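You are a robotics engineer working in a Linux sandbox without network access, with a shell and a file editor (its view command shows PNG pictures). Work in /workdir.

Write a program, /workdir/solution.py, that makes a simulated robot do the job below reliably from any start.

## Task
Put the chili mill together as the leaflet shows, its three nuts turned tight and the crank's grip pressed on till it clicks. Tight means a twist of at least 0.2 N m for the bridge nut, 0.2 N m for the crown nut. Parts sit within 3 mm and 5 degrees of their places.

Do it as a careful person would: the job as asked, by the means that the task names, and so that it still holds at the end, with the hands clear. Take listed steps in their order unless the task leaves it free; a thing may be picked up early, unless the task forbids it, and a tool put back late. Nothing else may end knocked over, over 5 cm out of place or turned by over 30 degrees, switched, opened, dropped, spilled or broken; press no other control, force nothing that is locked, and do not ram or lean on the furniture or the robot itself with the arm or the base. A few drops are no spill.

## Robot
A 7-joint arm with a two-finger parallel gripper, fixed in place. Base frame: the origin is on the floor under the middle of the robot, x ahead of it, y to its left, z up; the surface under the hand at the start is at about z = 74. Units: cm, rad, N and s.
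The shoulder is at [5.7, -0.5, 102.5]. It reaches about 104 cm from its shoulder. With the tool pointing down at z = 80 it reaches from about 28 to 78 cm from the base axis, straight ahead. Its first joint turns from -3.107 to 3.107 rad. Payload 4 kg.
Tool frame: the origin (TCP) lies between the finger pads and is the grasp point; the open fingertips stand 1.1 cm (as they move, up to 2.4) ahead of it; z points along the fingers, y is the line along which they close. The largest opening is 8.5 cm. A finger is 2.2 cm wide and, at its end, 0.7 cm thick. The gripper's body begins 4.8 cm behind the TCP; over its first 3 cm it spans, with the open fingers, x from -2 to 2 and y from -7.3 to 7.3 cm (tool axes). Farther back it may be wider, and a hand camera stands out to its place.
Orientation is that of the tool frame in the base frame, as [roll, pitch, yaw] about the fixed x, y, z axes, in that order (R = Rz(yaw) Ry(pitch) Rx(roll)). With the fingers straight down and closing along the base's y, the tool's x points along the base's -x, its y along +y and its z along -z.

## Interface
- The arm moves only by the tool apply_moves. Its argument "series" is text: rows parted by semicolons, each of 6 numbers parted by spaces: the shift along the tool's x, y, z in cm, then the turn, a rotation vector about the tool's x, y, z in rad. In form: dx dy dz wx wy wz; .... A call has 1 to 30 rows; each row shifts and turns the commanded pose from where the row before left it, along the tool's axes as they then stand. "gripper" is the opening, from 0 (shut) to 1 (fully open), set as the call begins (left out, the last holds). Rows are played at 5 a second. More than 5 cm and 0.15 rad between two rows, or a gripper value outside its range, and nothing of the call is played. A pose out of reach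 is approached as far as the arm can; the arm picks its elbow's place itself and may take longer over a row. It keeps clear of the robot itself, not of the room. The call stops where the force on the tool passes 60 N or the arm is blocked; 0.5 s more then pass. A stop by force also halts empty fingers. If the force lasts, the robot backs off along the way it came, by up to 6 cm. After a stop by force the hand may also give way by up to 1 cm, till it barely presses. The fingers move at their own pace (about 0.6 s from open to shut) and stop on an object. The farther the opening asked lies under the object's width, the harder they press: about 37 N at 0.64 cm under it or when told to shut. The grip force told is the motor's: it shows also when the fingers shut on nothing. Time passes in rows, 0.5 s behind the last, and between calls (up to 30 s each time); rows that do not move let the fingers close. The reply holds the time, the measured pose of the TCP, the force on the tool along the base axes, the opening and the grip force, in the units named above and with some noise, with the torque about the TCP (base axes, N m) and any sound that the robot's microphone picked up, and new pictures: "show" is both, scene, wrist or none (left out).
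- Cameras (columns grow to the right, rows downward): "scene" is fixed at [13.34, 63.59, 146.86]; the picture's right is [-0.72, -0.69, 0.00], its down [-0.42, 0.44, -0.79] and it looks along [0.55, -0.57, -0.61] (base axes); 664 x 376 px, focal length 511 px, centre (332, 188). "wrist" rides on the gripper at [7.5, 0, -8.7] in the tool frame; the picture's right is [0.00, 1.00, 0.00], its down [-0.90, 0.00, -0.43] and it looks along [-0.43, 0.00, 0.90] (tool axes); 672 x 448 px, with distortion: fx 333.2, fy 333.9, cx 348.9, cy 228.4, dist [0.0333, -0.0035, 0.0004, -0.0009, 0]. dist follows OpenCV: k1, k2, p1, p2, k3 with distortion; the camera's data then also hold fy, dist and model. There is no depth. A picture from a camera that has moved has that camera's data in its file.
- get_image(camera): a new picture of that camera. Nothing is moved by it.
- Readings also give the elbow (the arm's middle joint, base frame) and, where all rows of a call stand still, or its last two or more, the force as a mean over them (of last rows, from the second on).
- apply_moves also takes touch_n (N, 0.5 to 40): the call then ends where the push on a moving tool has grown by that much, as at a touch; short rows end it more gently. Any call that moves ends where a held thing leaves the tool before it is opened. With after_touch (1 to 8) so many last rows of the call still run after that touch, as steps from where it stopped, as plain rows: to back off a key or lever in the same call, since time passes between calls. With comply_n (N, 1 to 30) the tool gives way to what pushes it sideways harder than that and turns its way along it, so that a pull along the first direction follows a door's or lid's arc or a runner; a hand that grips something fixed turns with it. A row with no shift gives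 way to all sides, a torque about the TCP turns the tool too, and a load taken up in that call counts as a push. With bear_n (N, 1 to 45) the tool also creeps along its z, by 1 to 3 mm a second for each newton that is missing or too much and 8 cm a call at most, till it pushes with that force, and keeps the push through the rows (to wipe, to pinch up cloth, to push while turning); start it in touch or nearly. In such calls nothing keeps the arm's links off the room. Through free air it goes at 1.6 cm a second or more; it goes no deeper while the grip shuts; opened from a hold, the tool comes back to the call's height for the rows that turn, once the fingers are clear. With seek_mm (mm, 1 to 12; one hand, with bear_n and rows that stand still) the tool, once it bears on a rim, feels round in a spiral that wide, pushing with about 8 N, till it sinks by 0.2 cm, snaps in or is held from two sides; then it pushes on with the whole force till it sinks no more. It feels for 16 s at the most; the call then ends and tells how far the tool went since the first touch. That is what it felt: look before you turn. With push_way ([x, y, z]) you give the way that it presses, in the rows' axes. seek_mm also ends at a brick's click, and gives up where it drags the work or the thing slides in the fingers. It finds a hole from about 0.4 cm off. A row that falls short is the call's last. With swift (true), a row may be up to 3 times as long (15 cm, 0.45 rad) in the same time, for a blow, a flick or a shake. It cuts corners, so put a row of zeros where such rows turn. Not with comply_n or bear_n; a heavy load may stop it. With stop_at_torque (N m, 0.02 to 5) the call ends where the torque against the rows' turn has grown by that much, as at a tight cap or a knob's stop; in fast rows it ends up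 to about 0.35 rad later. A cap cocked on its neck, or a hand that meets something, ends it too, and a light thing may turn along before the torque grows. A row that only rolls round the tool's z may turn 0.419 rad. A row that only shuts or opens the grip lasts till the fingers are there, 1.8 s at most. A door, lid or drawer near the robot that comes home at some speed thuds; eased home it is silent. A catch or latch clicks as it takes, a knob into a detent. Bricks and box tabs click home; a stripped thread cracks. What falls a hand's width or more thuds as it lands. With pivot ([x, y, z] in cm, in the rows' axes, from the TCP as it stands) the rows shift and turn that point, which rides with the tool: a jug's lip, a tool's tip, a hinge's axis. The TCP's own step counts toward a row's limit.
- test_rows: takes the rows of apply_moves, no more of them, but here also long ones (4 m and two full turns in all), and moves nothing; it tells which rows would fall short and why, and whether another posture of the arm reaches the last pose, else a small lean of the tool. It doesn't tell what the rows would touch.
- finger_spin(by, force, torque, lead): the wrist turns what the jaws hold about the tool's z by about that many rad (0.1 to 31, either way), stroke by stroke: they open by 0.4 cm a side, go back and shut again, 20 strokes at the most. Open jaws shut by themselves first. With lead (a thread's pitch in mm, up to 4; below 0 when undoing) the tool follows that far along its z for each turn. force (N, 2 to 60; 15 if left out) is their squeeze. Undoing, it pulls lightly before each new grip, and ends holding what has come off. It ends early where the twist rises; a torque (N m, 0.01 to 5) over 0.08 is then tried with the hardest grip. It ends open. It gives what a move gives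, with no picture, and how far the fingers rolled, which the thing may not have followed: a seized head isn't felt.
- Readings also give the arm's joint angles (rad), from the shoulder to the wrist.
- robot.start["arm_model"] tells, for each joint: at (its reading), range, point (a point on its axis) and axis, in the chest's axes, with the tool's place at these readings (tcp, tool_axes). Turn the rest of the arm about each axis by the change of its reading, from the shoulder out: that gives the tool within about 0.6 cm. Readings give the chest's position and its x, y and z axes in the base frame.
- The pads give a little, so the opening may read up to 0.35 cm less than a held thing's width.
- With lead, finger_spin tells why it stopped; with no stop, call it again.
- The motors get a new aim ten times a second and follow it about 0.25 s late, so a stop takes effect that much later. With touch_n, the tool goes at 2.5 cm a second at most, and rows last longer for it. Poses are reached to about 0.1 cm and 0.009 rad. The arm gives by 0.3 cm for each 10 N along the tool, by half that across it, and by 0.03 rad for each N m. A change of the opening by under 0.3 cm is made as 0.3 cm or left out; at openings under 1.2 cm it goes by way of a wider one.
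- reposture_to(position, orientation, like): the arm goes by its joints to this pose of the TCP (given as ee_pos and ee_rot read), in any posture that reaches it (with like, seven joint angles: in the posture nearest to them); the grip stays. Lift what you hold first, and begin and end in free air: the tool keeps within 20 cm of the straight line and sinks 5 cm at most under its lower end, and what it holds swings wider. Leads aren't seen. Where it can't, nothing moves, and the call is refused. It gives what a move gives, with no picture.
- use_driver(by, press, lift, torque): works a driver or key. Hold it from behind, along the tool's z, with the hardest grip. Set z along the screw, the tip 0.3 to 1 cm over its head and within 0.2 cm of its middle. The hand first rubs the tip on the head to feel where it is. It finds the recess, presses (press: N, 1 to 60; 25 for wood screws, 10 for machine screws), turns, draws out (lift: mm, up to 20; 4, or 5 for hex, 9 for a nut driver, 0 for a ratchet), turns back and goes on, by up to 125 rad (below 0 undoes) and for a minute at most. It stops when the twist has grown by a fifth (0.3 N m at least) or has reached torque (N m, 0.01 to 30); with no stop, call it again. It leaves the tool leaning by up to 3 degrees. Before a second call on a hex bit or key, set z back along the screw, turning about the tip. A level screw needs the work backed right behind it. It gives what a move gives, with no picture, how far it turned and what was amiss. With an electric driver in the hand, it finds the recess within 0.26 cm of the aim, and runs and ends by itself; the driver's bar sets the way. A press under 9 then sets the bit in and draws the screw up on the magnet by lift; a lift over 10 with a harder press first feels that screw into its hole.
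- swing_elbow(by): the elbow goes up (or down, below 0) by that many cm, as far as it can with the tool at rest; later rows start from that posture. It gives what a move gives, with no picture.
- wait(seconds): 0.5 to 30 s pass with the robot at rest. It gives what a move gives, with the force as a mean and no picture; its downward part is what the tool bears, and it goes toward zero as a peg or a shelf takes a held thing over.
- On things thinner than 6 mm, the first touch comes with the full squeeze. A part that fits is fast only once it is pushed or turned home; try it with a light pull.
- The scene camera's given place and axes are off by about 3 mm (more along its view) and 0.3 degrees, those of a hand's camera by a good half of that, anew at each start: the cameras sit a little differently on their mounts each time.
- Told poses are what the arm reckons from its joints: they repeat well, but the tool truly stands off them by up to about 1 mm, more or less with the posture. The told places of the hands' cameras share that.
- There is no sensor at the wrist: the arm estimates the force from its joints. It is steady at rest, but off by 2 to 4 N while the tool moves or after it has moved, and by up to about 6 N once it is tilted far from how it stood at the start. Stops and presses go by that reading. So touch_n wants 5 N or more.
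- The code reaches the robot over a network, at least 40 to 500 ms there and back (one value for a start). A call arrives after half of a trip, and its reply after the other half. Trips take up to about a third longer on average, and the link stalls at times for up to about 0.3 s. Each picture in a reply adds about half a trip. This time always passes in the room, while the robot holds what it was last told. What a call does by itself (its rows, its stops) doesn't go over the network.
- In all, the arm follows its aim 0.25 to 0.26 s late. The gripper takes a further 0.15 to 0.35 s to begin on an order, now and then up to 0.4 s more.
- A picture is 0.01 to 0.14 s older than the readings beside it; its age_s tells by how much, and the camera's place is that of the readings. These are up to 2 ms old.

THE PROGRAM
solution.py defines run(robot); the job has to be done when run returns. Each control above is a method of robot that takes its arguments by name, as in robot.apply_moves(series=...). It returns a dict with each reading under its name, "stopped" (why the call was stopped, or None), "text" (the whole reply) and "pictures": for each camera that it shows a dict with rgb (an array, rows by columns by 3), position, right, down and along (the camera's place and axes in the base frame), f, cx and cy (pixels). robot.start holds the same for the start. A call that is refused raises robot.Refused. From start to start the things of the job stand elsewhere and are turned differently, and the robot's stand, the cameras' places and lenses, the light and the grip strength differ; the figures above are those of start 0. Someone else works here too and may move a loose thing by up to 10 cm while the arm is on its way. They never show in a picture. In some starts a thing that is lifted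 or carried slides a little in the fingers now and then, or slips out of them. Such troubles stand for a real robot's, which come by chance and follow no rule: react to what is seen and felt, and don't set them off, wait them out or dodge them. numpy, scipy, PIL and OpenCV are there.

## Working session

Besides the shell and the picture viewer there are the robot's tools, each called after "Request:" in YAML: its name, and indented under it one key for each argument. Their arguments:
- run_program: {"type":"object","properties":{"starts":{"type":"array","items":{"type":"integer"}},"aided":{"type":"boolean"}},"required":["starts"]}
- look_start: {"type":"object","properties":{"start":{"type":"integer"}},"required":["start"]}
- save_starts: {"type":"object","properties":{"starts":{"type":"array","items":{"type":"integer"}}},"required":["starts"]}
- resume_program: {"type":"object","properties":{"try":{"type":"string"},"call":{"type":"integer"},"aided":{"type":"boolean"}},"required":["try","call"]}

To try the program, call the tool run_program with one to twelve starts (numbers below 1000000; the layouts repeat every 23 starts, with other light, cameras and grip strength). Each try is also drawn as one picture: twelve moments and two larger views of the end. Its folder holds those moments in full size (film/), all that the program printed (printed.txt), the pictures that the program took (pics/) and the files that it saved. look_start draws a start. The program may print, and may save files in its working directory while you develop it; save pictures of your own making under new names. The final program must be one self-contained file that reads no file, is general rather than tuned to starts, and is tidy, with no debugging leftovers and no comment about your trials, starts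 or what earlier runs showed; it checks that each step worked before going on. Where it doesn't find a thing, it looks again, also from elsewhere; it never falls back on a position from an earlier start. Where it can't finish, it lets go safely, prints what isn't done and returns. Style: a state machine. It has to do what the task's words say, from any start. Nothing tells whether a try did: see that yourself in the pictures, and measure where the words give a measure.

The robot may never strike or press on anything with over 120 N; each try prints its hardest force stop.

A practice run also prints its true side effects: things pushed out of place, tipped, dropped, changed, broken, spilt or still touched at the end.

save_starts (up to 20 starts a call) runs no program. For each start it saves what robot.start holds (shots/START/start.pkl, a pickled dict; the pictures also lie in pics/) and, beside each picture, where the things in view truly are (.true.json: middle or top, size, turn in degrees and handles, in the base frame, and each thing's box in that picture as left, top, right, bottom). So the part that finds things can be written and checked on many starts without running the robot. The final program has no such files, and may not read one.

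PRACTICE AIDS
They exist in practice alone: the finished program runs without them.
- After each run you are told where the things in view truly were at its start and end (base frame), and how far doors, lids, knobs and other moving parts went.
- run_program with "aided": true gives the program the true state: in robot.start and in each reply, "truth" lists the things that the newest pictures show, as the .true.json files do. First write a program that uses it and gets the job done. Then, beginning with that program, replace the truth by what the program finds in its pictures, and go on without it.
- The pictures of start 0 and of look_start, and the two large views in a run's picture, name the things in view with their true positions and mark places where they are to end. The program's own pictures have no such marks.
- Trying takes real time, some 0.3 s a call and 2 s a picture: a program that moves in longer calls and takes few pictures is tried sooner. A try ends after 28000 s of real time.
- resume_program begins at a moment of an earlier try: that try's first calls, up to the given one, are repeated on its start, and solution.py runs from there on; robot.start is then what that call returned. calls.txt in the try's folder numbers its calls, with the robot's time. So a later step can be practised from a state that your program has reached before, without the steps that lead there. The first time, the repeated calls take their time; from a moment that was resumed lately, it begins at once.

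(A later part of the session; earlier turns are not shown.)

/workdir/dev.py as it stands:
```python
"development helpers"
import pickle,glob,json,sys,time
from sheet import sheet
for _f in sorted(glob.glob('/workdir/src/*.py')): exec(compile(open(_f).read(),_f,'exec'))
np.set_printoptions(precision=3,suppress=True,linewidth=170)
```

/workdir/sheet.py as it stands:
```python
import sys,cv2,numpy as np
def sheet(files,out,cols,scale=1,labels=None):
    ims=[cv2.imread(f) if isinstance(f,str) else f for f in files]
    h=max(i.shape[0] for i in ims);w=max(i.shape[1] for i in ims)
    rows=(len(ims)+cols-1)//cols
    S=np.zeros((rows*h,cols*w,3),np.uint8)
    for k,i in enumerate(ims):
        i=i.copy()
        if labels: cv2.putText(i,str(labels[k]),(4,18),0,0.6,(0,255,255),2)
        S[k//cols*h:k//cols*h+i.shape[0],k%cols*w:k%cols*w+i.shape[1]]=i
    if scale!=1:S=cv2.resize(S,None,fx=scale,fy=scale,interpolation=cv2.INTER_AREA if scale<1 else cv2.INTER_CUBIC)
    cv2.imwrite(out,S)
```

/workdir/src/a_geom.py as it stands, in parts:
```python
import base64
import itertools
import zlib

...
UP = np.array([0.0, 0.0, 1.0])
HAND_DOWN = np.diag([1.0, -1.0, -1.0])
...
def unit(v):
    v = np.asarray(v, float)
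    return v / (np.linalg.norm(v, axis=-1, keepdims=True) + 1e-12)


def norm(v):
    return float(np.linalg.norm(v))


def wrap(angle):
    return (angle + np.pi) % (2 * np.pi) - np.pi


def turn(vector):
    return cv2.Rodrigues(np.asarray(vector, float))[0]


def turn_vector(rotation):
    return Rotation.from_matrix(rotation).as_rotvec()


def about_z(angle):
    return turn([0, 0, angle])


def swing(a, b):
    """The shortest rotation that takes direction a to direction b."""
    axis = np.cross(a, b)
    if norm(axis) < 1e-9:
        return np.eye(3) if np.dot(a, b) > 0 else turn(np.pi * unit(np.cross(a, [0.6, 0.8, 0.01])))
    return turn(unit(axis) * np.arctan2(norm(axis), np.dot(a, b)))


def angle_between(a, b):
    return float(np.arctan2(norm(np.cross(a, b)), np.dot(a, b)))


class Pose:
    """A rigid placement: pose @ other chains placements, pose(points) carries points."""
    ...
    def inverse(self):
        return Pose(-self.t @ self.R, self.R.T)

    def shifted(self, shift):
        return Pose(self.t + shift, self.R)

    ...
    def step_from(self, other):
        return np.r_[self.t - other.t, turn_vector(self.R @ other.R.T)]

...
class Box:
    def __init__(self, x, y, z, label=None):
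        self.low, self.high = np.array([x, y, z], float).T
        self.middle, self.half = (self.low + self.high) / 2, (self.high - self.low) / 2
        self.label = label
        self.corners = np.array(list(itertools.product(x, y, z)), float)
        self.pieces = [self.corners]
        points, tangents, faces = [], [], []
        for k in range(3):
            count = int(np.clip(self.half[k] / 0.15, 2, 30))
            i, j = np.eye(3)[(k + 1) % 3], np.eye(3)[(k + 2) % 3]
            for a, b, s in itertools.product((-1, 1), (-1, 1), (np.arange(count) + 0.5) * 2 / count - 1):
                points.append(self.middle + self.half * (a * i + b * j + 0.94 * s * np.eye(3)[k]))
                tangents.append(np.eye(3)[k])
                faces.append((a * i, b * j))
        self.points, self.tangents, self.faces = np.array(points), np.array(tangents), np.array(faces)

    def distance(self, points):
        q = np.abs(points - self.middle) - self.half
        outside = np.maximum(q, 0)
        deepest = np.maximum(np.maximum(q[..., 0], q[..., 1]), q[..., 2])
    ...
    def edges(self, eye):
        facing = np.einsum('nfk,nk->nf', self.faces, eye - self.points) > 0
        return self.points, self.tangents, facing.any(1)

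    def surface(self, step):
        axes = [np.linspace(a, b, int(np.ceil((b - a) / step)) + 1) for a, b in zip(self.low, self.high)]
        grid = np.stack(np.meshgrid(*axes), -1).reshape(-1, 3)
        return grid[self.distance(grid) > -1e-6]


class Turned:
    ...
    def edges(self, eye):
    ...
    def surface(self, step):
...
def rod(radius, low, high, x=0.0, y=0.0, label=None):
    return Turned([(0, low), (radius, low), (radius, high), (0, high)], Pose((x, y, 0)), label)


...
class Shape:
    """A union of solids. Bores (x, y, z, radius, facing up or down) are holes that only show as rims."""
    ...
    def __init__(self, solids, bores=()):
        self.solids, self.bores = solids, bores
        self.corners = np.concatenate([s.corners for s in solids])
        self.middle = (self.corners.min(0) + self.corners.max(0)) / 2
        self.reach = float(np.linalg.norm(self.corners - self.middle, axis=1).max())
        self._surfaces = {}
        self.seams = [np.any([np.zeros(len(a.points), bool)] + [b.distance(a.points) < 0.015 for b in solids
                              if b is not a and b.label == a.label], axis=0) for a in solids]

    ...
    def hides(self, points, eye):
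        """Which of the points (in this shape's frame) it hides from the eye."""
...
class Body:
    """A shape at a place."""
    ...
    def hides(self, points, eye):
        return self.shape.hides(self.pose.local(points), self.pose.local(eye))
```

View /workdir/v/a.png

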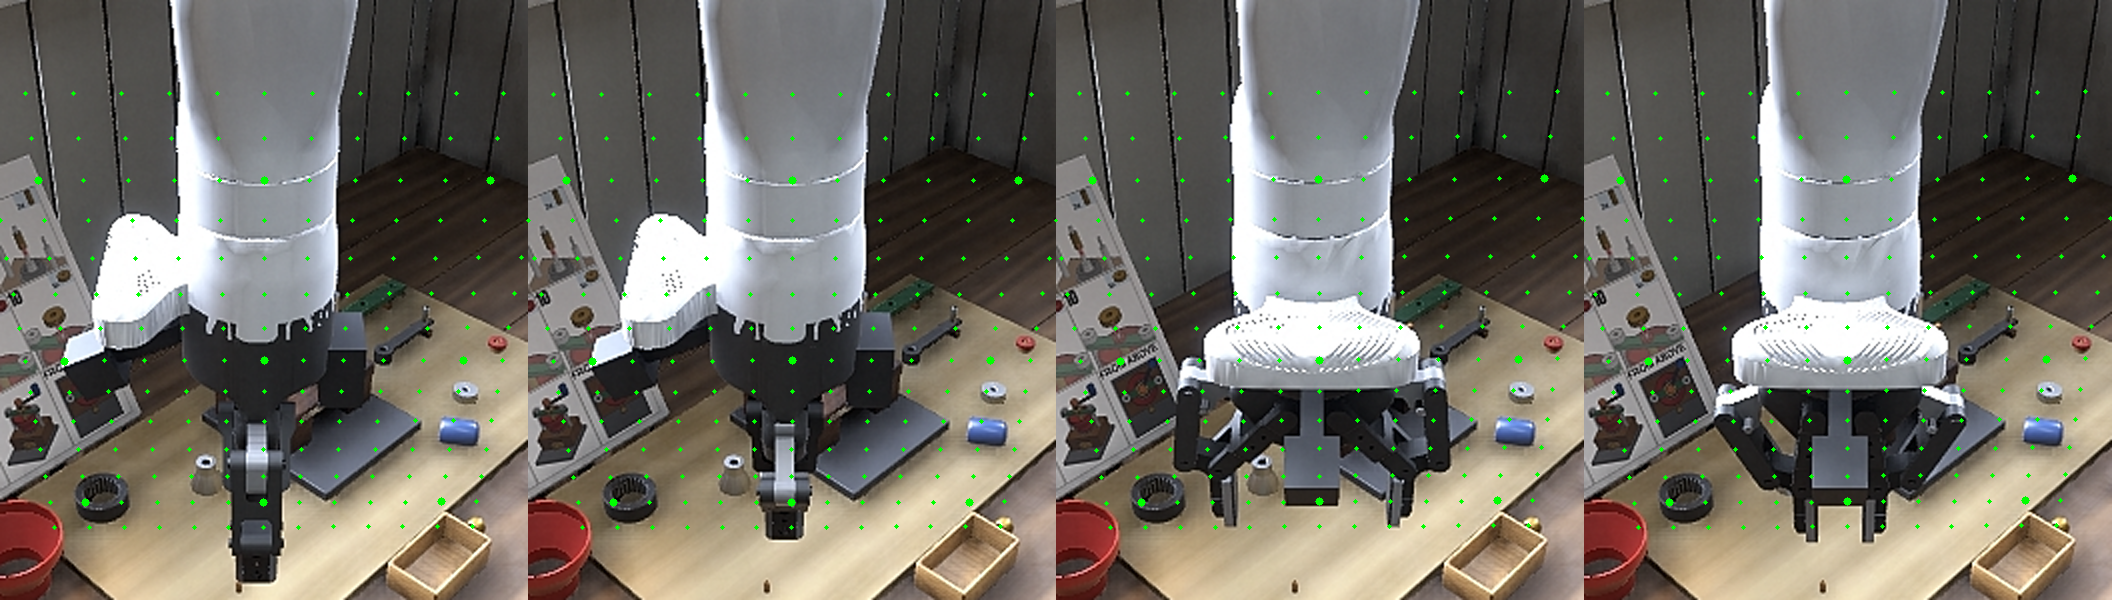

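View /workdir/v/b.png

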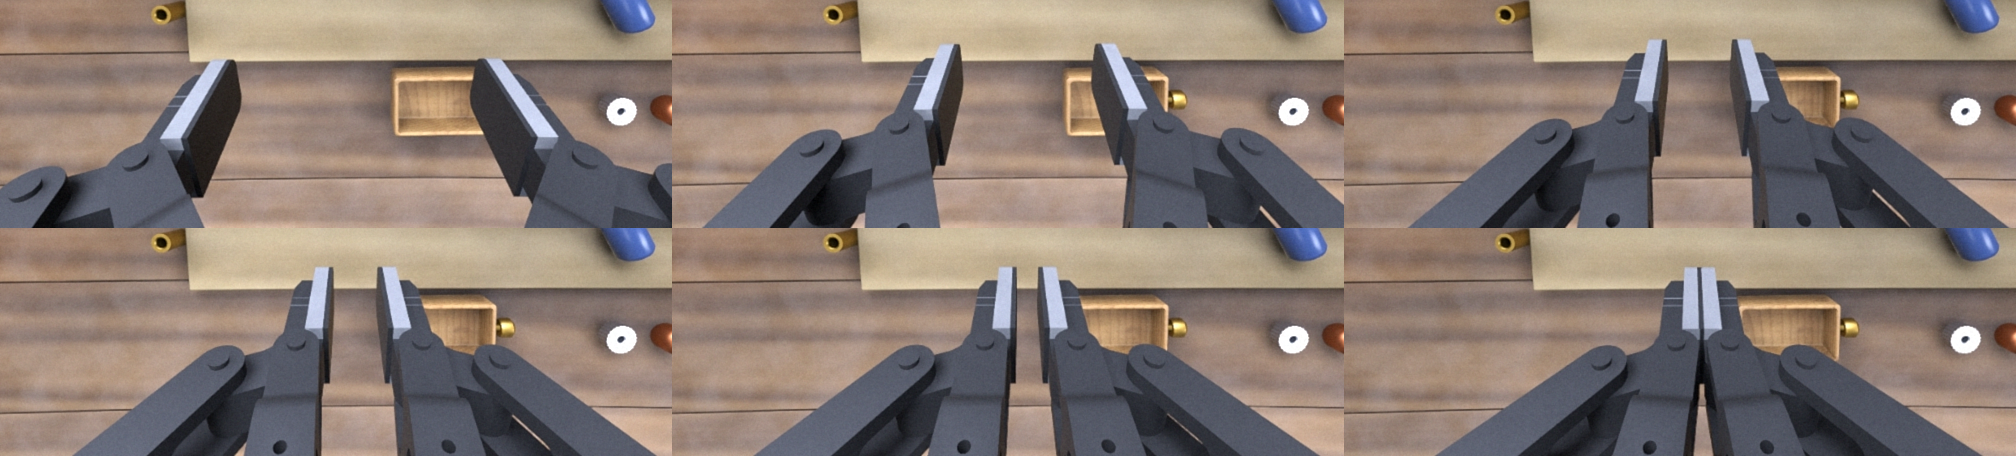

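```bash
cd /workdir
python3 - <<'E'
s=open('src/a_geom.py').read()
s=s.replace('''    def __init__(self, x, y, z, label=None):
        self.low, self.high = np.array([x, y, z], float).T
        self.middle, self.half = (self.low + self.high) / 2, (self.high - self.low) / 2
        self.label = label
        self.corners = np.array(list(itertools.product(x, y, z)), float)
''','''    def __init__(self, x, y, z, label=None, at=None):
        self.low, self.high = np.sort([x, y, z]).T.astype(float)
        self.middle, self.half = (self.low + self.high) / 2, (self.high - self.low) / 2
        self.at, self.label = at or Pose(), label
        self.corners = self.at(list(itertools.product(x, y, z)))
''').replace('''        self.points, self.tangents, self.faces = np.array(points), np.array(tangents), np.array(faces)

    def distance(self, points):
        q = np.abs(points - self.middle) - self.half
''','''        self.points, self.tangents, self.faces = self.at(points), tangents @ self.at.R.T, faces @ self.at.R.T

    def distance(self, points):
        q = np.abs(self.at.local(points) - self.middle) - self.half
''').replace('''        grid = np.stack(np.meshgrid(*axes), -1).reshape(-1, 3)
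''','''        grid = self.at(np.stack(np.meshgrid(*axes), -1).reshape(-1, 3))
''').replace('''[b.distance(a.points) < 0.015 for b in solids
''','''[b.distance(a.crease_points) < 0.015 for b in solids
''').replace("import base64\nimport itertools","import base64\nimport functools\nimport itertools")
s=s.replace('''        self.seams = [np.any([np.zeros(len(a.points), bool)] + [b.distance(a.crease_points) < 0.015 for b in solids
                              if b is not a and b.label == a.label], axis=0) for a in solids]
''','''
    @functools.cached_property
    def seams(self):
        """For each solid, the edge points that merge into a neighbour of the same material."""
        seams = []
        for solid in self.solids:
            points = solid.edges(UP)[0][:len(solid.points)]
            merged = np.zeros(len(points), bool)
            for other in self.solids:
                if other is not solid and other.label == solid.label:
                    merged |= other.distance(points) < 0.015
            seams.append(merged)
        return seams
''')
open('src/a_geom.py','w').write(s)
E
cat > src/c_hand.py <<'E'


# ---------------------------------------------------------------- the hand, in the tool frame

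FULL_OPENING = 8.5
CAMERA_MOUNT = Pose((7.5, 0, -8.765), np.c_[(0, 1, 0), (-0.9023, 0, -0.4311), (-0.4311, 0, 0.9023)])
HAND_BODY = Shape([Box((-2, 2), (-3.8, 3.8), (-9, -6.3)), rod(3.9, -20, -8.3), rod(4.8, -34, -20),
                   Box((6.0, 10.2), (-1.5, 1.5), (-12.2, -7.9)), Box((3, 8.2), (-4.9, 4.9), (-19.5, -12.6)),
                   Box((-5.6, -3.5), (-2.5, 2.5), (-12.5, -7.6))])


def tip_reach(opening):
    """How far the fingertips stand ahead of the tool point; they swing forward as they close."""
    return 5.7 * np.sqrt(1 - (opening / 11.4 - 0.093) ** 2) - 3.27


def link(a, b, half_width, half_thickness):
    (ya, za), (yb, zb) = a, b
    at = Pose((0, ya, za), turn([np.arctan2(ya - yb, zb - za), 0, 0]))
    return Box((-half_width, half_width), (-half_thickness, half_thickness),
               (-half_thickness, np.hypot(yb - ya, zb - za) + half_thickness), at=at)


@functools.lru_cache(None)
def _fingers(opening):
    h, tip = opening / 2, tip_reach(opening)
    drive = 0.8 * (1 - opening / FULL_OPENING) - 0.12
    knuckle = np.array([3.06 + 3.17 * np.cos(drive), -8.35 + 3.17 * np.sin(drive)])
    pads, links = [], []
    for side in (-1, 1):
        flip = np.array([side, 1])
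        pads += [Box((-1.1, 1.1), (side * h, side * (h + 0.72)), (tip - 3.75, tip)),
                 Box((-0.8, 0.8), (side * (h + 0.72), side * (h + 1.4)), (tip - 4.0, tip - 0.75))]
        links += [Box((-1.35, 1.35), (side * (h + 0.3), side * (h + 2.6)), (tip - 5.6, tip - 4.1)),
                  link(flip * (1.32, -7.75), flip * (h + 0.83, tip - 4.55), 1.95, 0.62),
                  link(flip * knuckle, flip * (h + 2.57, tip - 5.1), 1.4, 0.55),
                  link(flip * (3.06, -8.35), flip * knuckle, 1.0, 0.6)]
    return Shape(pads), Shape(links)


def fingers(opening):
    """The pads and the links that carry them."""
    return _fingers(round(float(np.clip(opening, 0, FULL_OPENING)), 1))


def hand_points(opening):
    """Surface points of the pads and of the rest of the hand."""
    pads, links = fingers(opening)
    return pads.surface(0.4), np.r_[links.surface(0.9), HAND_BODY.surface(1.3)]
E
cat > src/d_camera.py <<'E'


# ---------------------------------------------------------------- pictures

class View:
    """A picture with its camera. A wrist picture also knows where the hand and its fingers were."""

    def __init__(self, picture, opening=None, correction=None):
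        self.rgb = np.ascontiguousarray(picture['rgb'], np.uint8)
        self.size = np.array(self.rgb.shape[1::-1])
        self.focal = np.array([picture['f'], picture.get('fy', picture['f'])], float)
        self.centre = np.array([picture['cx'], picture['cy']], float)
        self.lens = np.array(picture.get('dist', np.zeros(5)), float)
        axes = np.c_[picture['right'], picture['down'], picture['along']]
        self.told = Pose(picture['position'], Rotation.from_matrix(axes).as_matrix())
        self.camera = self.told @ (correction or Pose())
        self.opening = opening
        self.tool = None if opening is None else self.told @ CAMERA_MOUNT.inverse()

    @property
    def eye(self):
        return self.camera.t

    @functools.cached_property
    def tones(self):
        return cv2.GaussianBlur(np.log(self.rgb.astype(np.float32) + 25), (0, 0), 0.7)

    @functools.cached_property
    def chances(self):
        """For each pixel, at half size, the chance of each label."""
        return label_pixels(self.rgb)

    def project(self, points):
        p = self.camera.local(points)
        depth = np.maximum(p[..., 2], 0.5)
        x, y = np.clip(p[..., 0] / depth, -2, 2), np.clip(p[..., 1] / depth, -2, 2)
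        k1, k2, p1, p2 = self.lens[:4]
        r2 = x * x + y * y
        gain = 1 + k1 * r2 + k2 * r2 * r2
        return np.stack([x * gain + 2 * p1 * x * y + p2 * (r2 + 2 * x * x),
                         y * gain + 2 * p2 * x * y + p1 * (r2 + 2 * y * y)], -1) * self.focal + self.centre

    def rays(self, pixels):
        matrix = np.array([[self.focal[0], 0, self.centre[0]], [0, self.focal[1], self.centre[1]], [0, 0, 1]])
        flat = cv2.undistortPoints(np.asarray(pixels, float).reshape(-1, 1, 2), matrix, self.lens)[:, 0]
        return unit(np.c_[flat, np.ones(len(flat))] @ self.camera.R.T)

    def on_level(self, pixels, height):
        rays = self.rays(pixels)
        return self.eye + rays * (height - self.eye[2]) / np.minimum(rays[:, 2:], -0.05)

    def frames(self, points, margin=5):
        pixels = self.project(points)
        ahead = self.camera.local(points)[..., 2] > 3
        return ahead & (pixels > margin).all(-1) & (pixels < self.size - 1 - margin).all(-1)

    def shows(self, points, blockers=()):
        """Which points are in the frame and behind neither the fingers nor one of the blockers."""
        shown = self.frames(points)
        own = [] if self.tool is None else [Body(shape, self.tool) for shape in fingers(self.opening)]
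        for body in own + list(blockers):
            if shown.any():
                shown[shown] = ~body.hides(points[shown], self.eye)
        return shown

    def chance(self, points, labels):
        """The chance that each point's pixel shows the label given for it."""
        rows, columns = self.chances.shape[:2]
        u, v = np.moveaxis((self.project(points) / 2 + 0.25).astype(int), -1, 0)
        return self.chances[np.clip(v, 0, rows - 1), np.clip(u, 0, columns - 1), labels].astype(float)

    def nearest_edges(self, pixels, normals, reach):
        """Searches along each normal: the offset of the best edge in pixels and how far to trust it."""
        steps = np.arange(-reach - 1, reach + 1.01, 0.5)
        line = pixels[:, None] + normals[:, None] * steps[:, None]
        sideways = 1.2 * normals[:, None, ::-1] * (1, -1)
        profile = sum(cv2.remap(self.tones, (line + k * sideways).astype(np.float32), None, cv2.INTER_LINEAR,
                                borderMode=cv2.BORDER_REPLICATE) for k in (-1, 0, 1)) / 3
        slope = np.linalg.norm(profile[:, 2:] - profile[:, :-2], axis=2)
        before, at, after, steps = slope[:, :-2], slope[:, 1:-1], slope[:, 2:], steps[2:-2]
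        merit = np.where((at >= before) & (at > after), at * np.exp(-0.5 * (steps / (0.6 * reach)) ** 2), 0)
        best = np.arange(len(merit)), merit.argmax(1)
        bend = np.minimum(before[best] - 2 * at[best] + after[best], -1e-6)
        trust = np.clip((at[best] - 0.035) / 0.12, 0, 1) * (merit[best] > 0)
        return steps[best[1]] + np.clip(0.25 * (before[best] - after[best]) / bend, -0.5, 0.5), trust


def viewpoint(target, distance, azimuth, elevation, roll=0.0, row=0.0):
    """The tool pose whose camera sees the target from that side.

    With roll 0 the fingers lie on the upper side of the line of sight; row lifts the target in the picture (rad).
    """
    level = np.array([np.cos(azimuth), np.sin(azimuth), 0])
    along = -level * np.cos(elevation) - UP * np.sin(elevation)
    right = np.cross(level, UP)
    axes = np.c_[right, np.cross(along, right), along] @ about_z(roll) @ turn([-row, 0, 0])
    return Pose(target - along * distance, axes) @ CAMERA_MOUNT.inverse()
E
cat > src/f_arm.py <<'E'


# ---------------------------------------------------------------- the arm

class Trouble(Exception):
    """A step did not go as planned; the job goes on from a fresh look."""


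class Arm:
    """Moves the tool through poses given in the base frame and keeps the latest readings."""

    def __init__(self, robot):
        self.robot = robot
        model, chest = robot.start['arm_model'], np.array(robot.start['chest position'], float)
        joints = np.array(model['point'], float)
        self.shoulder = chest + np.r_[joints[0, :2], joints[1, 2]]
        self.upper, self.fore = norm(joints[3] - joints[1]), norm(joints[5] - joints[3])
        self.wrist = norm(model['tcp'] - joints[5])
        self.correction = Pose()
        self.sounds = []
        self.reply, self.pose, self.opening = None, None, None
        self._take(robot.start)

    def _take(self, reply):
        self.reply = reply
        self.pose = Pose(reply['ee_pos'], Rotation.from_euler('xyz', reply['ee_rot']).as_matrix())
        self.opening = float(reply['width'])
        self.sounds += [line for line in reply['text'].splitlines() if line.startswith(('sound', 'heard'))]
        return reply

    def call(self, control, **arguments):
        try:
            return self._take(getattr(self.robot, control)(**arguments))
        except self.robot.Refused as refusal:
            raise Trouble(f'{control} was refused: {refusal}') from refusal

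    @property
    def force(self):
        return np.array(self.reply.get('mean force', self.reply['ft_force']), float)

    def bearing(self, point):
        return float(np.arctan2(point[1] - self.shoulder[1], point[0] - self.shoulder[0]))

    def lean_and_yaw(self, pose):
        """Splits an orientation into a lean off the plumb line and a yaw counted from the arm's own bearing."""
        lean = swing(-UP, pose.axis)
        x = lean.T @ pose.R[:, 0]
        return turn_vector(lean), wrap(np.arctan2(x[1], x[0]) - self.bearing(pose.t))

    def strain(self, pose):
        """How awkward a pose is with the elbow up: 0 is easy, infinite is out of reach."""
        span = pose.t - self.wrist * pose.axis - self.shoulder
        length = norm(span)
        if not 26.0 < length < self.upper + self.fore - 0.35 or np.hypot(span[0], span[1]) < 12:
            return np.inf
        side = unit(np.cross(UP, span))
        spread = np.arccos((self.upper ** 2 + length ** 2 - self.fore ** 2) / (2 * self.upper * length))
        forearm = unit(span - self.upper * turn(-spread * side) @ unit(span))
        bend = angle_between(forearm, pose.axis)
        if bend > 1.98:
            return np.inf
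        inward = pose.axis @ np.cross(side, forearm)
        skew = np.arctan2(abs(pose.axis @ side), abs(inward) + 0.05)
        twist = angle_between(swing(forearm, pose.axis) @ side, -pose.R[:, 1])
        return (max(0, twist + 0.6 * skew - 2.0) * 2 + 0.3 * skew + max(0, length - 70) * 0.2
                + max(0, 29 - length) * 0.3 + max(0, 0.15 - inward) * (0.5 + skew))

    def between(self, start, goal, step=4.5, turn_step=0.13):
        """Poses from start (left out) to goal, turning the wrist the way its range allows."""
        (lean_a, yaw_a), (lean_b, yaw_b) = self.lean_and_yaw(start), self.lean_and_yaw(goal)
        last_joint = self.reply['joint angles'][6]
        if abs(yaw_a) > 2.6 and abs(last_joint) > 1.6 and yaw_a * last_joint < 0:
            yaw_a += np.sign(last_joint) * 2 * np.pi
        if abs(wrap(yaw_b - yaw_a)) < 0.5:
            yaw_b = yaw_a + wrap(yaw_b - yaw_a)
        yaw_a, yaw_b = yaw_a + self.bearing(start.t), yaw_b + self.bearing(goal.t)
        turning = norm(lean_b - lean_a) + abs(yaw_b - yaw_a)
        count = int(max(1, np.ceil(norm(goal.t - start.t) / step), np.ceil(turning / turn_step)))
        return [Pose(start.t + s * (goal.t - start.t),
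                     turn(lean_a + s * (lean_b - lean_a)) @ about_z(yaw_a + s * (yaw_b - yaw_a)) @ HAND_DOWN)
                for s in np.arange(1, count + 1) / count]

    def play(self, rows, **options):
        series = '; '.join(' '.join(f'{value:.5f}' for value in row) for row in rows)
        return self.call('apply_moves', series=series, **options)

    def follow(self, path, step=4.5, rest=0, opening=None, **options):
        """Goes through the poses. Returns False if the arm was stopped or fell short."""
        poses, last = [self.pose], self.pose
        for goal in path:
            poses += self.between(last, goal, step)
            last = goal
        rows = [np.r_[a.local(b.t), turn_vector(a.R.T @ b.R)] for a, b in zip(poses, poses[1:])]
        rows += [np.zeros(6)] * rest
        if opening is not None:
            options['gripper'] = float(np.clip(opening / FULL_OPENING, 0, 1))
        for first in range(0, len(rows), 30):
            reply = self.play(rows[first:first + 30], **options)
            if reply['stopped'] or 'out of reach' in reply['text']:
                return False
        return True

    def go(self, *path, **options):
        if not self.follow(path, **options):
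            raise Trouble(f"the arm did not get there: {self.reply['stopped'] or 'out of reach'}")

    def set_opening(self, opening):
        self.play([np.zeros(6)] * 3, gripper=float(np.clip(opening / FULL_OPENING, 0, 1)))

    def look(self):
        picture = self.robot.get_image(camera='wrist')['pictures']['wrist']
        view = View(picture, self.opening, self.correction)
        self.pose = view.tool
        return view

    def look_from_above(self):
        return View(self.robot.get_image(camera='scene')['pictures']['scene'])

    def straighten(self, pose):
        """Goes to a pose with the tool about plumb, the elbow up and the wrist unwound."""
        yaw = self.lean_and_yaw(pose)[1]
        self.call('reposture_to', position=pose.t.tolist(),
                  orientation=Rotation.from_matrix(pose.R).as_euler('xyz').tolist(),
                  like=[self.bearing(pose.t), 0.3, 0.0, 1.4, 0.0, 1.4, float(yaw)])
E
cat > src/g_room.py <<'E'


# ---------------------------------------------------------------- the room and ways through it

class Room:
    """What is known to stand where, and the ways of the hand between those things."""

    def __init__(self, arm):
        self.arm = arm
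        self.table = 74.0
        self.bodies = {}

    def others(self, *names):
        return [body for name, body in self.bodies.items() if name not in names]

    def gap(self, points, skip=(), cap=3.0):
        """The least distance from the points to the table and to all bodies but those skipped."""
        least = min(cap, points[:, 2].min() - self.table)
        low, high = points.min(0) - cap, points.max(0) + cap
        for body in self.others(*skip):
            middle, reach = body.middle, body.shape.reach
            if (middle > low - reach).all() and (middle < high + reach).all():
                local = body.pose.local(points)
                near = (np.abs(local - body.shape.middle) < body.shape.half + max(least, 0)).all(1)
                if near.any():
                    least = min(least, body.shape.distance(local[near]).min())
        return float(least)

    def hand_gap(self, pose, opening, skip=(), load=None, cap=3.0):
        """The gap round the hand and its load; the bulkier parts of the hand count as somewhat larger."""
        pads, rest = hand_points(opening)
        near = pads if load is None else np.r_[pads, load.pose(load.shape.surface())]
        return min(self.gap(pose(near), skip, cap), self.gap(pose(rest), skip, cap + 0.3) - 0.3)

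    def within_reach(self, pose):
        """The pose, drawn in or out along the arm until the arm can take it."""
        outward = unit((pose.t - self.arm.shoulder) * (1, 1, 0))
        sign = -1 if norm(pose.t - self.arm.wrist * pose.axis - self.arm.shoulder) > 45 else 1
        for shift in np.arange(0, 30, 1.5):
            moved = pose.shifted(sign * shift * outward)
            if np.isfinite(self.arm.strain(moved)) and np.isfinite(self.arm.strain(moved.shifted(-sign * outward))):
                return moved if shift else pose
        return pose

    def is_free(self, start, path, opening, skip, load, margin):
        """Whether the way keeps its margin; near its two ends it only has to keep the gap that they have."""
        ends = [(end, self.hand_gap(end, opening, skip, load)) for end in (start, path[-1])]
        poses = [p for a, b in zip([start] + path, path) for p in self.arm.between(a, b, 1.5, 0.12)]
        if not all(np.isfinite(self.arm.strain(p)) for p in poses[2:]):
            return False
        for pose in poses[len(poses) // 2::3] + poses:
            wanted = min([margin] + [gap - 0.12 + 0.12 * norm(pose.t - end.t) for end, gap in ends])
            if self.hand_gap(pose, opening, skip, load, margin + 0.1) < wanted:
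                return False
        return True

    def route(self, start, goal, opening, skip=(), load=None, margin=1.8):
        """A free way from start to goal: straight if it can be, else over the things between. None if none."""
        if self.is_free(start, [goal], opening, skip, load, margin):
            return [goal]
        lowest = min(start.t[2], goal.t[2])
        heights = [h for h in self.table + np.array([9, 14, 20, 26, 31, 37]) if h > lowest]
        for height, back, inward in sorted(itertools.product(heights, (0, 5), (0, 12, 24)),
                                           key=lambda c: c[0] + 2 * c[1] + 0.7 * c[2]):
            ends = []
            for end in (start, goal):
                drawn = end.shifted(-back * end.axis)
                rise = max(0.0, height - drawn.t[2])
                ends.append([drawn] * (back > 0) + [self.within_reach(drawn.shifted(UP * rise * s))
                                                    for s in (0.5, 1) if rise > 0 or s == 1])
            middle = []
            if inward:
                leg = self.arm.between(ends[0][-1], ends[1][-1])
                half = leg[len(leg) // 2]
                middle = [self.within_reach(half.shifted(-inward * unit((half.t - self.arm.shoulder) * (1, 1, 0))))]
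            path = ends[0] + middle + ends[1][::-1] + [goal]
            if self.is_free(start, path, opening, skip, load, margin):
                return path
        return None
E
sed -i 's/^        self.reach = float(np.linalg.norm(self.corners - self.middle, axis=1).max())/        self.half = self.corners.max(0) - self.middle\n&/' src/a_geom.py
cat > collect.py <<'E'
import pickle
def run(robot):
    arm=Arm(robot); room=Room(arm); rng=np.random.default_rng(int(abs(robot.start['pictures']['scene']['rgb'][:50].sum()))%100000)
    T={}; D=[]
    def note(rep):
        for t in rep.get('truth',[]):
            k=t['name']
            if k=='bridge nut':
                k='nutA' if 'nutA' not in T or norm(np.array(T['nutA']['centre'])-t['centre'])<2 else 'nutB'
            T[k]=t
    def shot(cam,tag):
        rep=robot.get_image(camera=cam); note(rep); p=dict(rep['pictures'][cam]); p['rgb']=cv2.imencode('.png',p['rgb'])[1]
        D.append(dict(pic=p,tag=tag,opening=arm.opening if cam=='wrist' else None,truth=rep.get('truth'),pose=arm.pose.t,q=arm.reply['joint angles']))
    note(robot.start)
    ref=T['mill bridge'] if 'mill bridge' in T else T['thrust washer']
    F=Pose(ref['centre'],about_z(np.radians(ref['yaw'])))@Pose((-20.5,-11.5,-2.6) if 'mill bridge' in T else (-26,4.5,-2.2))
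    az=arm.bearing(F.t)
    arm.straighten(Pose(np.r_[arm.shoulder[:2],110]+42*about_z(az)[:,0],about_z(az)@HAND_DOWN))
    for x,y in ((-22,-14),(0,-14),(22,-14),(22,6),(0,6),(-22,6)):
        t=F((x,y,0)); p=viewpoint(t,38,arm.bearing(t),np.radians(88 if y>0 else 80)); p=room.within_reach(p)
        if not arm.follow([p],rest=1): print('short',x,y)
        shot('wrist','survey')
    shot('scene','scene')
    for k,t in T.items():
        if k in('mill board','leaflet'): continue
        s=np.array(t['size'])/2
        if t['tilt']>5: s[:]=max(s) if k not in('mill crank','spice till') else s+[0,0,1]
        room.bodies[k]=Body(Shape([Box(*[(-a,a) for a in s])]),Pose(t['centre'],about_z(np.radians(t['yaw']))))
    room.bodies['board']=Body(Shape([Box((-30,30),(-16,16),(0,2.4))]),F)
    room.bodies['leaflet']=Body(Shape([Box((-55,-8),(0,10),(0,34),at=Pose((0,17.5,0),turn([-.4,0,0])))]),F)
    names=[k for k in T if k not in('mill board','leaflet')]; names+=['mill case']*2+['cone burr','mill crank','crank grip']
    names+=[k for k in T if T[k]['tilt']>20 and k!='crank grip']
    names.sort(key=lambda k:arm.bearing(T[k]['centre']))
    for k in names:
        c=np.array(T[k]['centre'],float); big=k=='mill case'
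        for tries in range(300):
            w=rng.choice([8.5,8.5,8.5,rng.uniform(0,6)])
            d=rng.uniform(14,24)+(3 if big else 0)
            p=viewpoint(c+rng.normal(0,1,3)*[1,1,0]+(UP*rng.uniform(-5,8) if big else 0),d,rng.uniform(-3.14,3.14),np.radians(rng.uniform(35,88)),rng.normal(0,.3),rng.uniform(0,.2)+(0.2 if w<8 else 0))
            if arm.strain(p)>0.7 or angle_between(p.axis,-UP)>0.8 or min(room.hand_gap(p,w),room.hand_gap(p,8.5))<2: continue
            if any(b.hides(c[None],(p@CAMERA_MOUNT).t)[0] for b in room.others(k,'board')): continue
            path=room.route(arm.pose,p,8.5)
            if path: break
        else: print('no view',k); continue
        if not arm.follow(path,rest=2,opening=w): print('short',k,arm.reply['text'])
        shot('wrist',k)
    shot('scene','scene')
    pickle.dump(dict(T=T,D=D),open('data.pkl','wb'))
E
cat src/*.py collect.py > solution.py; python3 - <<'E'
from dev import *
class R: start=pickle.load(open('shots/0/start.pkl','rb'))
a=Arm(R);print(a.shoulder,a.upper,a.fore,a.wrist)
p=viewpoint(np.array([60,0,75.]),20,0,np.radians(64.5));print(p.t,p.R,a.strain(p))
p=viewpoint(np.array([60,0,75.]),20,0,np.radians(64.5),row=.2);print((p@CAMERA_MOUNT).local([60,0,75.]))
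t=time.time();print([len(x) for x in hand_points(8.5)],time.time()-t)
t=time.time();[a.strain(p) for i in range(100)];print(time.time()-t)
m=[]
for i in range(27):
    s=pickle.load(open(f'shots/{i}/start.pkl','rb'));v=View(s['pictures']['wrist'],8.5);m.append((v.tool.inverse()@Pose(s['ee_pos'],Rotation.from_euler('xyz',s['ee_rot']).as_matrix())).step_from(Pose()))
print(np.mean(m,0)*100,np.std(m,0)*100)
E
```

```text
[  6.    -0.01 102.47] 42.07983959094901 31.43783230440674 30.950014539576554
[61.116  0.    84.282] [[ 1.     0.     0.001]
 [ 0.    -1.     0.   ]
 [ 0.001  0.    -1.   ]] 4.062175564299307e-08
[ 0.    -3.973 19.601]
[624, 1545] 0.09059691429138184
0.015273332595825195
[-1.074 -0.525  0.198 -0.01  -0.051 -0.001] [2.179 2.35  2.027 0.116 0.099 0.11 ]
```

Request:
run_program:
  starts: [1,8]
  aided: true

```text
start 1: the program ran to its end; ended at 131 s after 61 calls; force stops 0; side effects: none; picture: runs/009_start1/film.png
truly, at the start (base frame, cm): mill case middle [62.1, 14.2, 84.3], turned -90.0 degrees; spice till middle [41.1, 25.9, 76.2], turned -11.0 degrees; cone burr middle [56.0, 45.6, 76.2], turned -140.0 degrees; ring burr middle [71.3, 30.2, 76.2], turned 40.0 degrees; spacer sleeve middle [55.3, 28.1, 76.9], turned 36.0 degrees; mill hopper middle [65.4, 41.2, 78.1], turned 83.0 degrees; mill bridge middle [71.7, -6.3, 76.6], turned -90.0 degrees; thrust washer middle [55.7, -11.8, 76.2], turned -90.0 degrees; setting collar middle [43.2, -8.7, 75.3], turned 35.0 degrees; mill crank middle [64.2, -4.1, 76.6], turned -2.0 degrees; bridge nut middle [45.1, -18.0, 74.7], turned 1.0 degrees; bridge nut middle [50.1, -14.7, 75.9], turned -135.0 degrees; crown nut middle [48.1, 14.9, 76.3], turned 10.0 degrees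; crank grip middle [41.1, 4.5, 75.4], turned -151.0 degrees; mill board middle [60.2, 14.2, 75.2], turned -90.0 degrees
truly, at the end (base frame, cm): mill case middle [62.1, 14.2, 84.3], turned -90.0 degrees; spice till middle [41.1, 25.9, 76.2], turned -11.0 degrees; cone burr middle [56.0, 45.6, 76.2], turned -140.0 degrees; ring burr middle [71.3, 30.2, 76.2], turned 40.0 degrees; spacer sleeve middle [55.3, 28.1, 76.9], turned 36.0 degrees; mill hopper middle [65.4, 41.2, 78.1], turned 83.0 degrees; mill bridge middle [71.7, -6.3, 76.6], turned -90.0 degrees; thrust washer middle [55.7, -11.8, 76.2], turned -90.0 degrees; setting collar middle [43.2, -8.7, 75.3], turned 35.0 degrees; mill crank middle [64.2, -4.1, 76.6], turned -2.0 degrees; bridge nut middle [45.1, -18.0, 74.7], turned 1.0 degrees; bridge nut middle [50.1, -14.7, 75.9], turned -135.0 degrees; crown nut middle [48.1, 14.9, 76.3], turned 10.0 degrees; crank grip middle [41.1, 4.5, 75.4], turned -151.0 degrees; leaflet middle [88.0, 40.5, 87.3], turned -88.0 degrees; mill board middle [60.2, 14.2, 75.2], turned -90.0 degrees

start 8: the program ran to its end; ended at 142 s after 60 calls; force stops 0; side effects: none; picture: runs/009_start8/film.png
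truly, at the start (base frame, cm): mill case middle [39.8, -55.1, 84.3], turned -135.0 degrees; spice till middle [41.3, -26.1, 76.5], turned 16.0 degrees; cone burr middle [55.9, -33.5, 76.8], turned -31.0 degrees; ring burr middle [50.1, -47.5, 76.2], turned 138.0 degrees; spacer sleeve middle [26.6, -37.6, 75.7], turned -40.0 degrees; mill hopper middle [63.9, -37.8, 78.1], turned 37.0 degrees; mill bridge middle [32.1, -76.4, 76.6], turned -135.0 degrees; thrust washer middle [16.9, -68.9, 76.2], turned -135.0 degrees; setting collar middle [3.4, -69.7, 74.5], turned -113.0 degrees; mill crank middle [23.1, -68.1, 76.6], turned 48.0 degrees; bridge nut middle [28.5, -43.6, 75.9], turned 129.0 degrees; bridge nut middle [20.0, -47.9, 75.3], turned -135.0 degrees; crown nut middle [10.0, -75.2, 75.1], turned -111.0 degrees; crank grip middle [14.4, -57.0, 76.6], turned -39.0 degrees
truly, at the end (base frame, cm): mill case middle [39.8, -55.1, 84.3], turned -135.0 degrees; spice till middle [41.3, -26.1, 76.5], turned 16.0 degrees; cone burr middle [55.9, -33.5, 76.8], turned -31.0 degrees; ring burr middle [50.1, -47.5, 76.2], turned 138.0 degrees; spacer sleeve middle [26.6, -37.6, 75.7], turned -40.0 degrees; mill hopper middle [63.9, -37.8, 78.1], turned 37.0 degrees; mill bridge middle [32.1, -76.4, 76.6], turned -135.0 degrees; thrust washer middle [16.9, -68.9, 76.2], turned -135.0 degrees; setting collar middle [3.4, -69.7, 74.5], turned -113.0 degrees; mill crank middle [23.1, -68.1, 76.6], turned 48.0 degrees; bridge nut middle [28.5, -43.6, 75.9], turned 129.0 degrees; bridge nut middle [20.0, -47.9, 75.3], turned -135.0 degrees; crown nut middle [10.0, -75.2, 75.1], turned -111.0 degrees; crank grip middle [14.4, -57.0, 76.6], turned -39.0 degrees;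 leaflet middle [75.7, -55.0, 87.3], turned -135.0 degrees; mill board middle [38.5, -53.7, 75.2], turned -135.0 degrees
```

```bash
cd /workdir
cat >> dev.py <<'E'
def load_data(run):
    d=pickle.load(open(f'/workdir/runs/{run}/data.pkl','rb')); vs=[]
    for e in d['D']:
        p=dict(e['pic']); p['rgb']=cv2.imdecode(p['rgb'],-1); v=View(p,e['opening']); v.tag=e['tag']; v.truth=e['truth']; v.p=p; vs.append(v)
    return d['T'],vs
E
python3 - <<'E'
from dev import *
T,vs=load_data('009_start8')
sheet([v.rgb[:,:,::-1] for v in vs[:25]],'v/a.png',5,0.55,[v.tag for v in vs]); print(T['leaflet'],T['mill board'])
E
du -sh runs/009_start8; df -h . | tail -1
```

```text
{'name': 'leaflet', 'centre': [75.7, -55.0, 87.3], 'size': [42.0, 19.3, 26.5], 'yaw': -135.0, 'tilt': 0, 'foot_top_z': [74.0, 100.5]} {'name': 'mill board', 'centre': [38.5, -53.7, 75.2], 'size': [60.0, 32.0, 2.4], 'yaw': -135.0, 'tilt': 0, 'foot_top_z': [74.0, 76.4]}
30M	runs/009_start8
/dev/vda        252G  1.7G   80G   2% /
```

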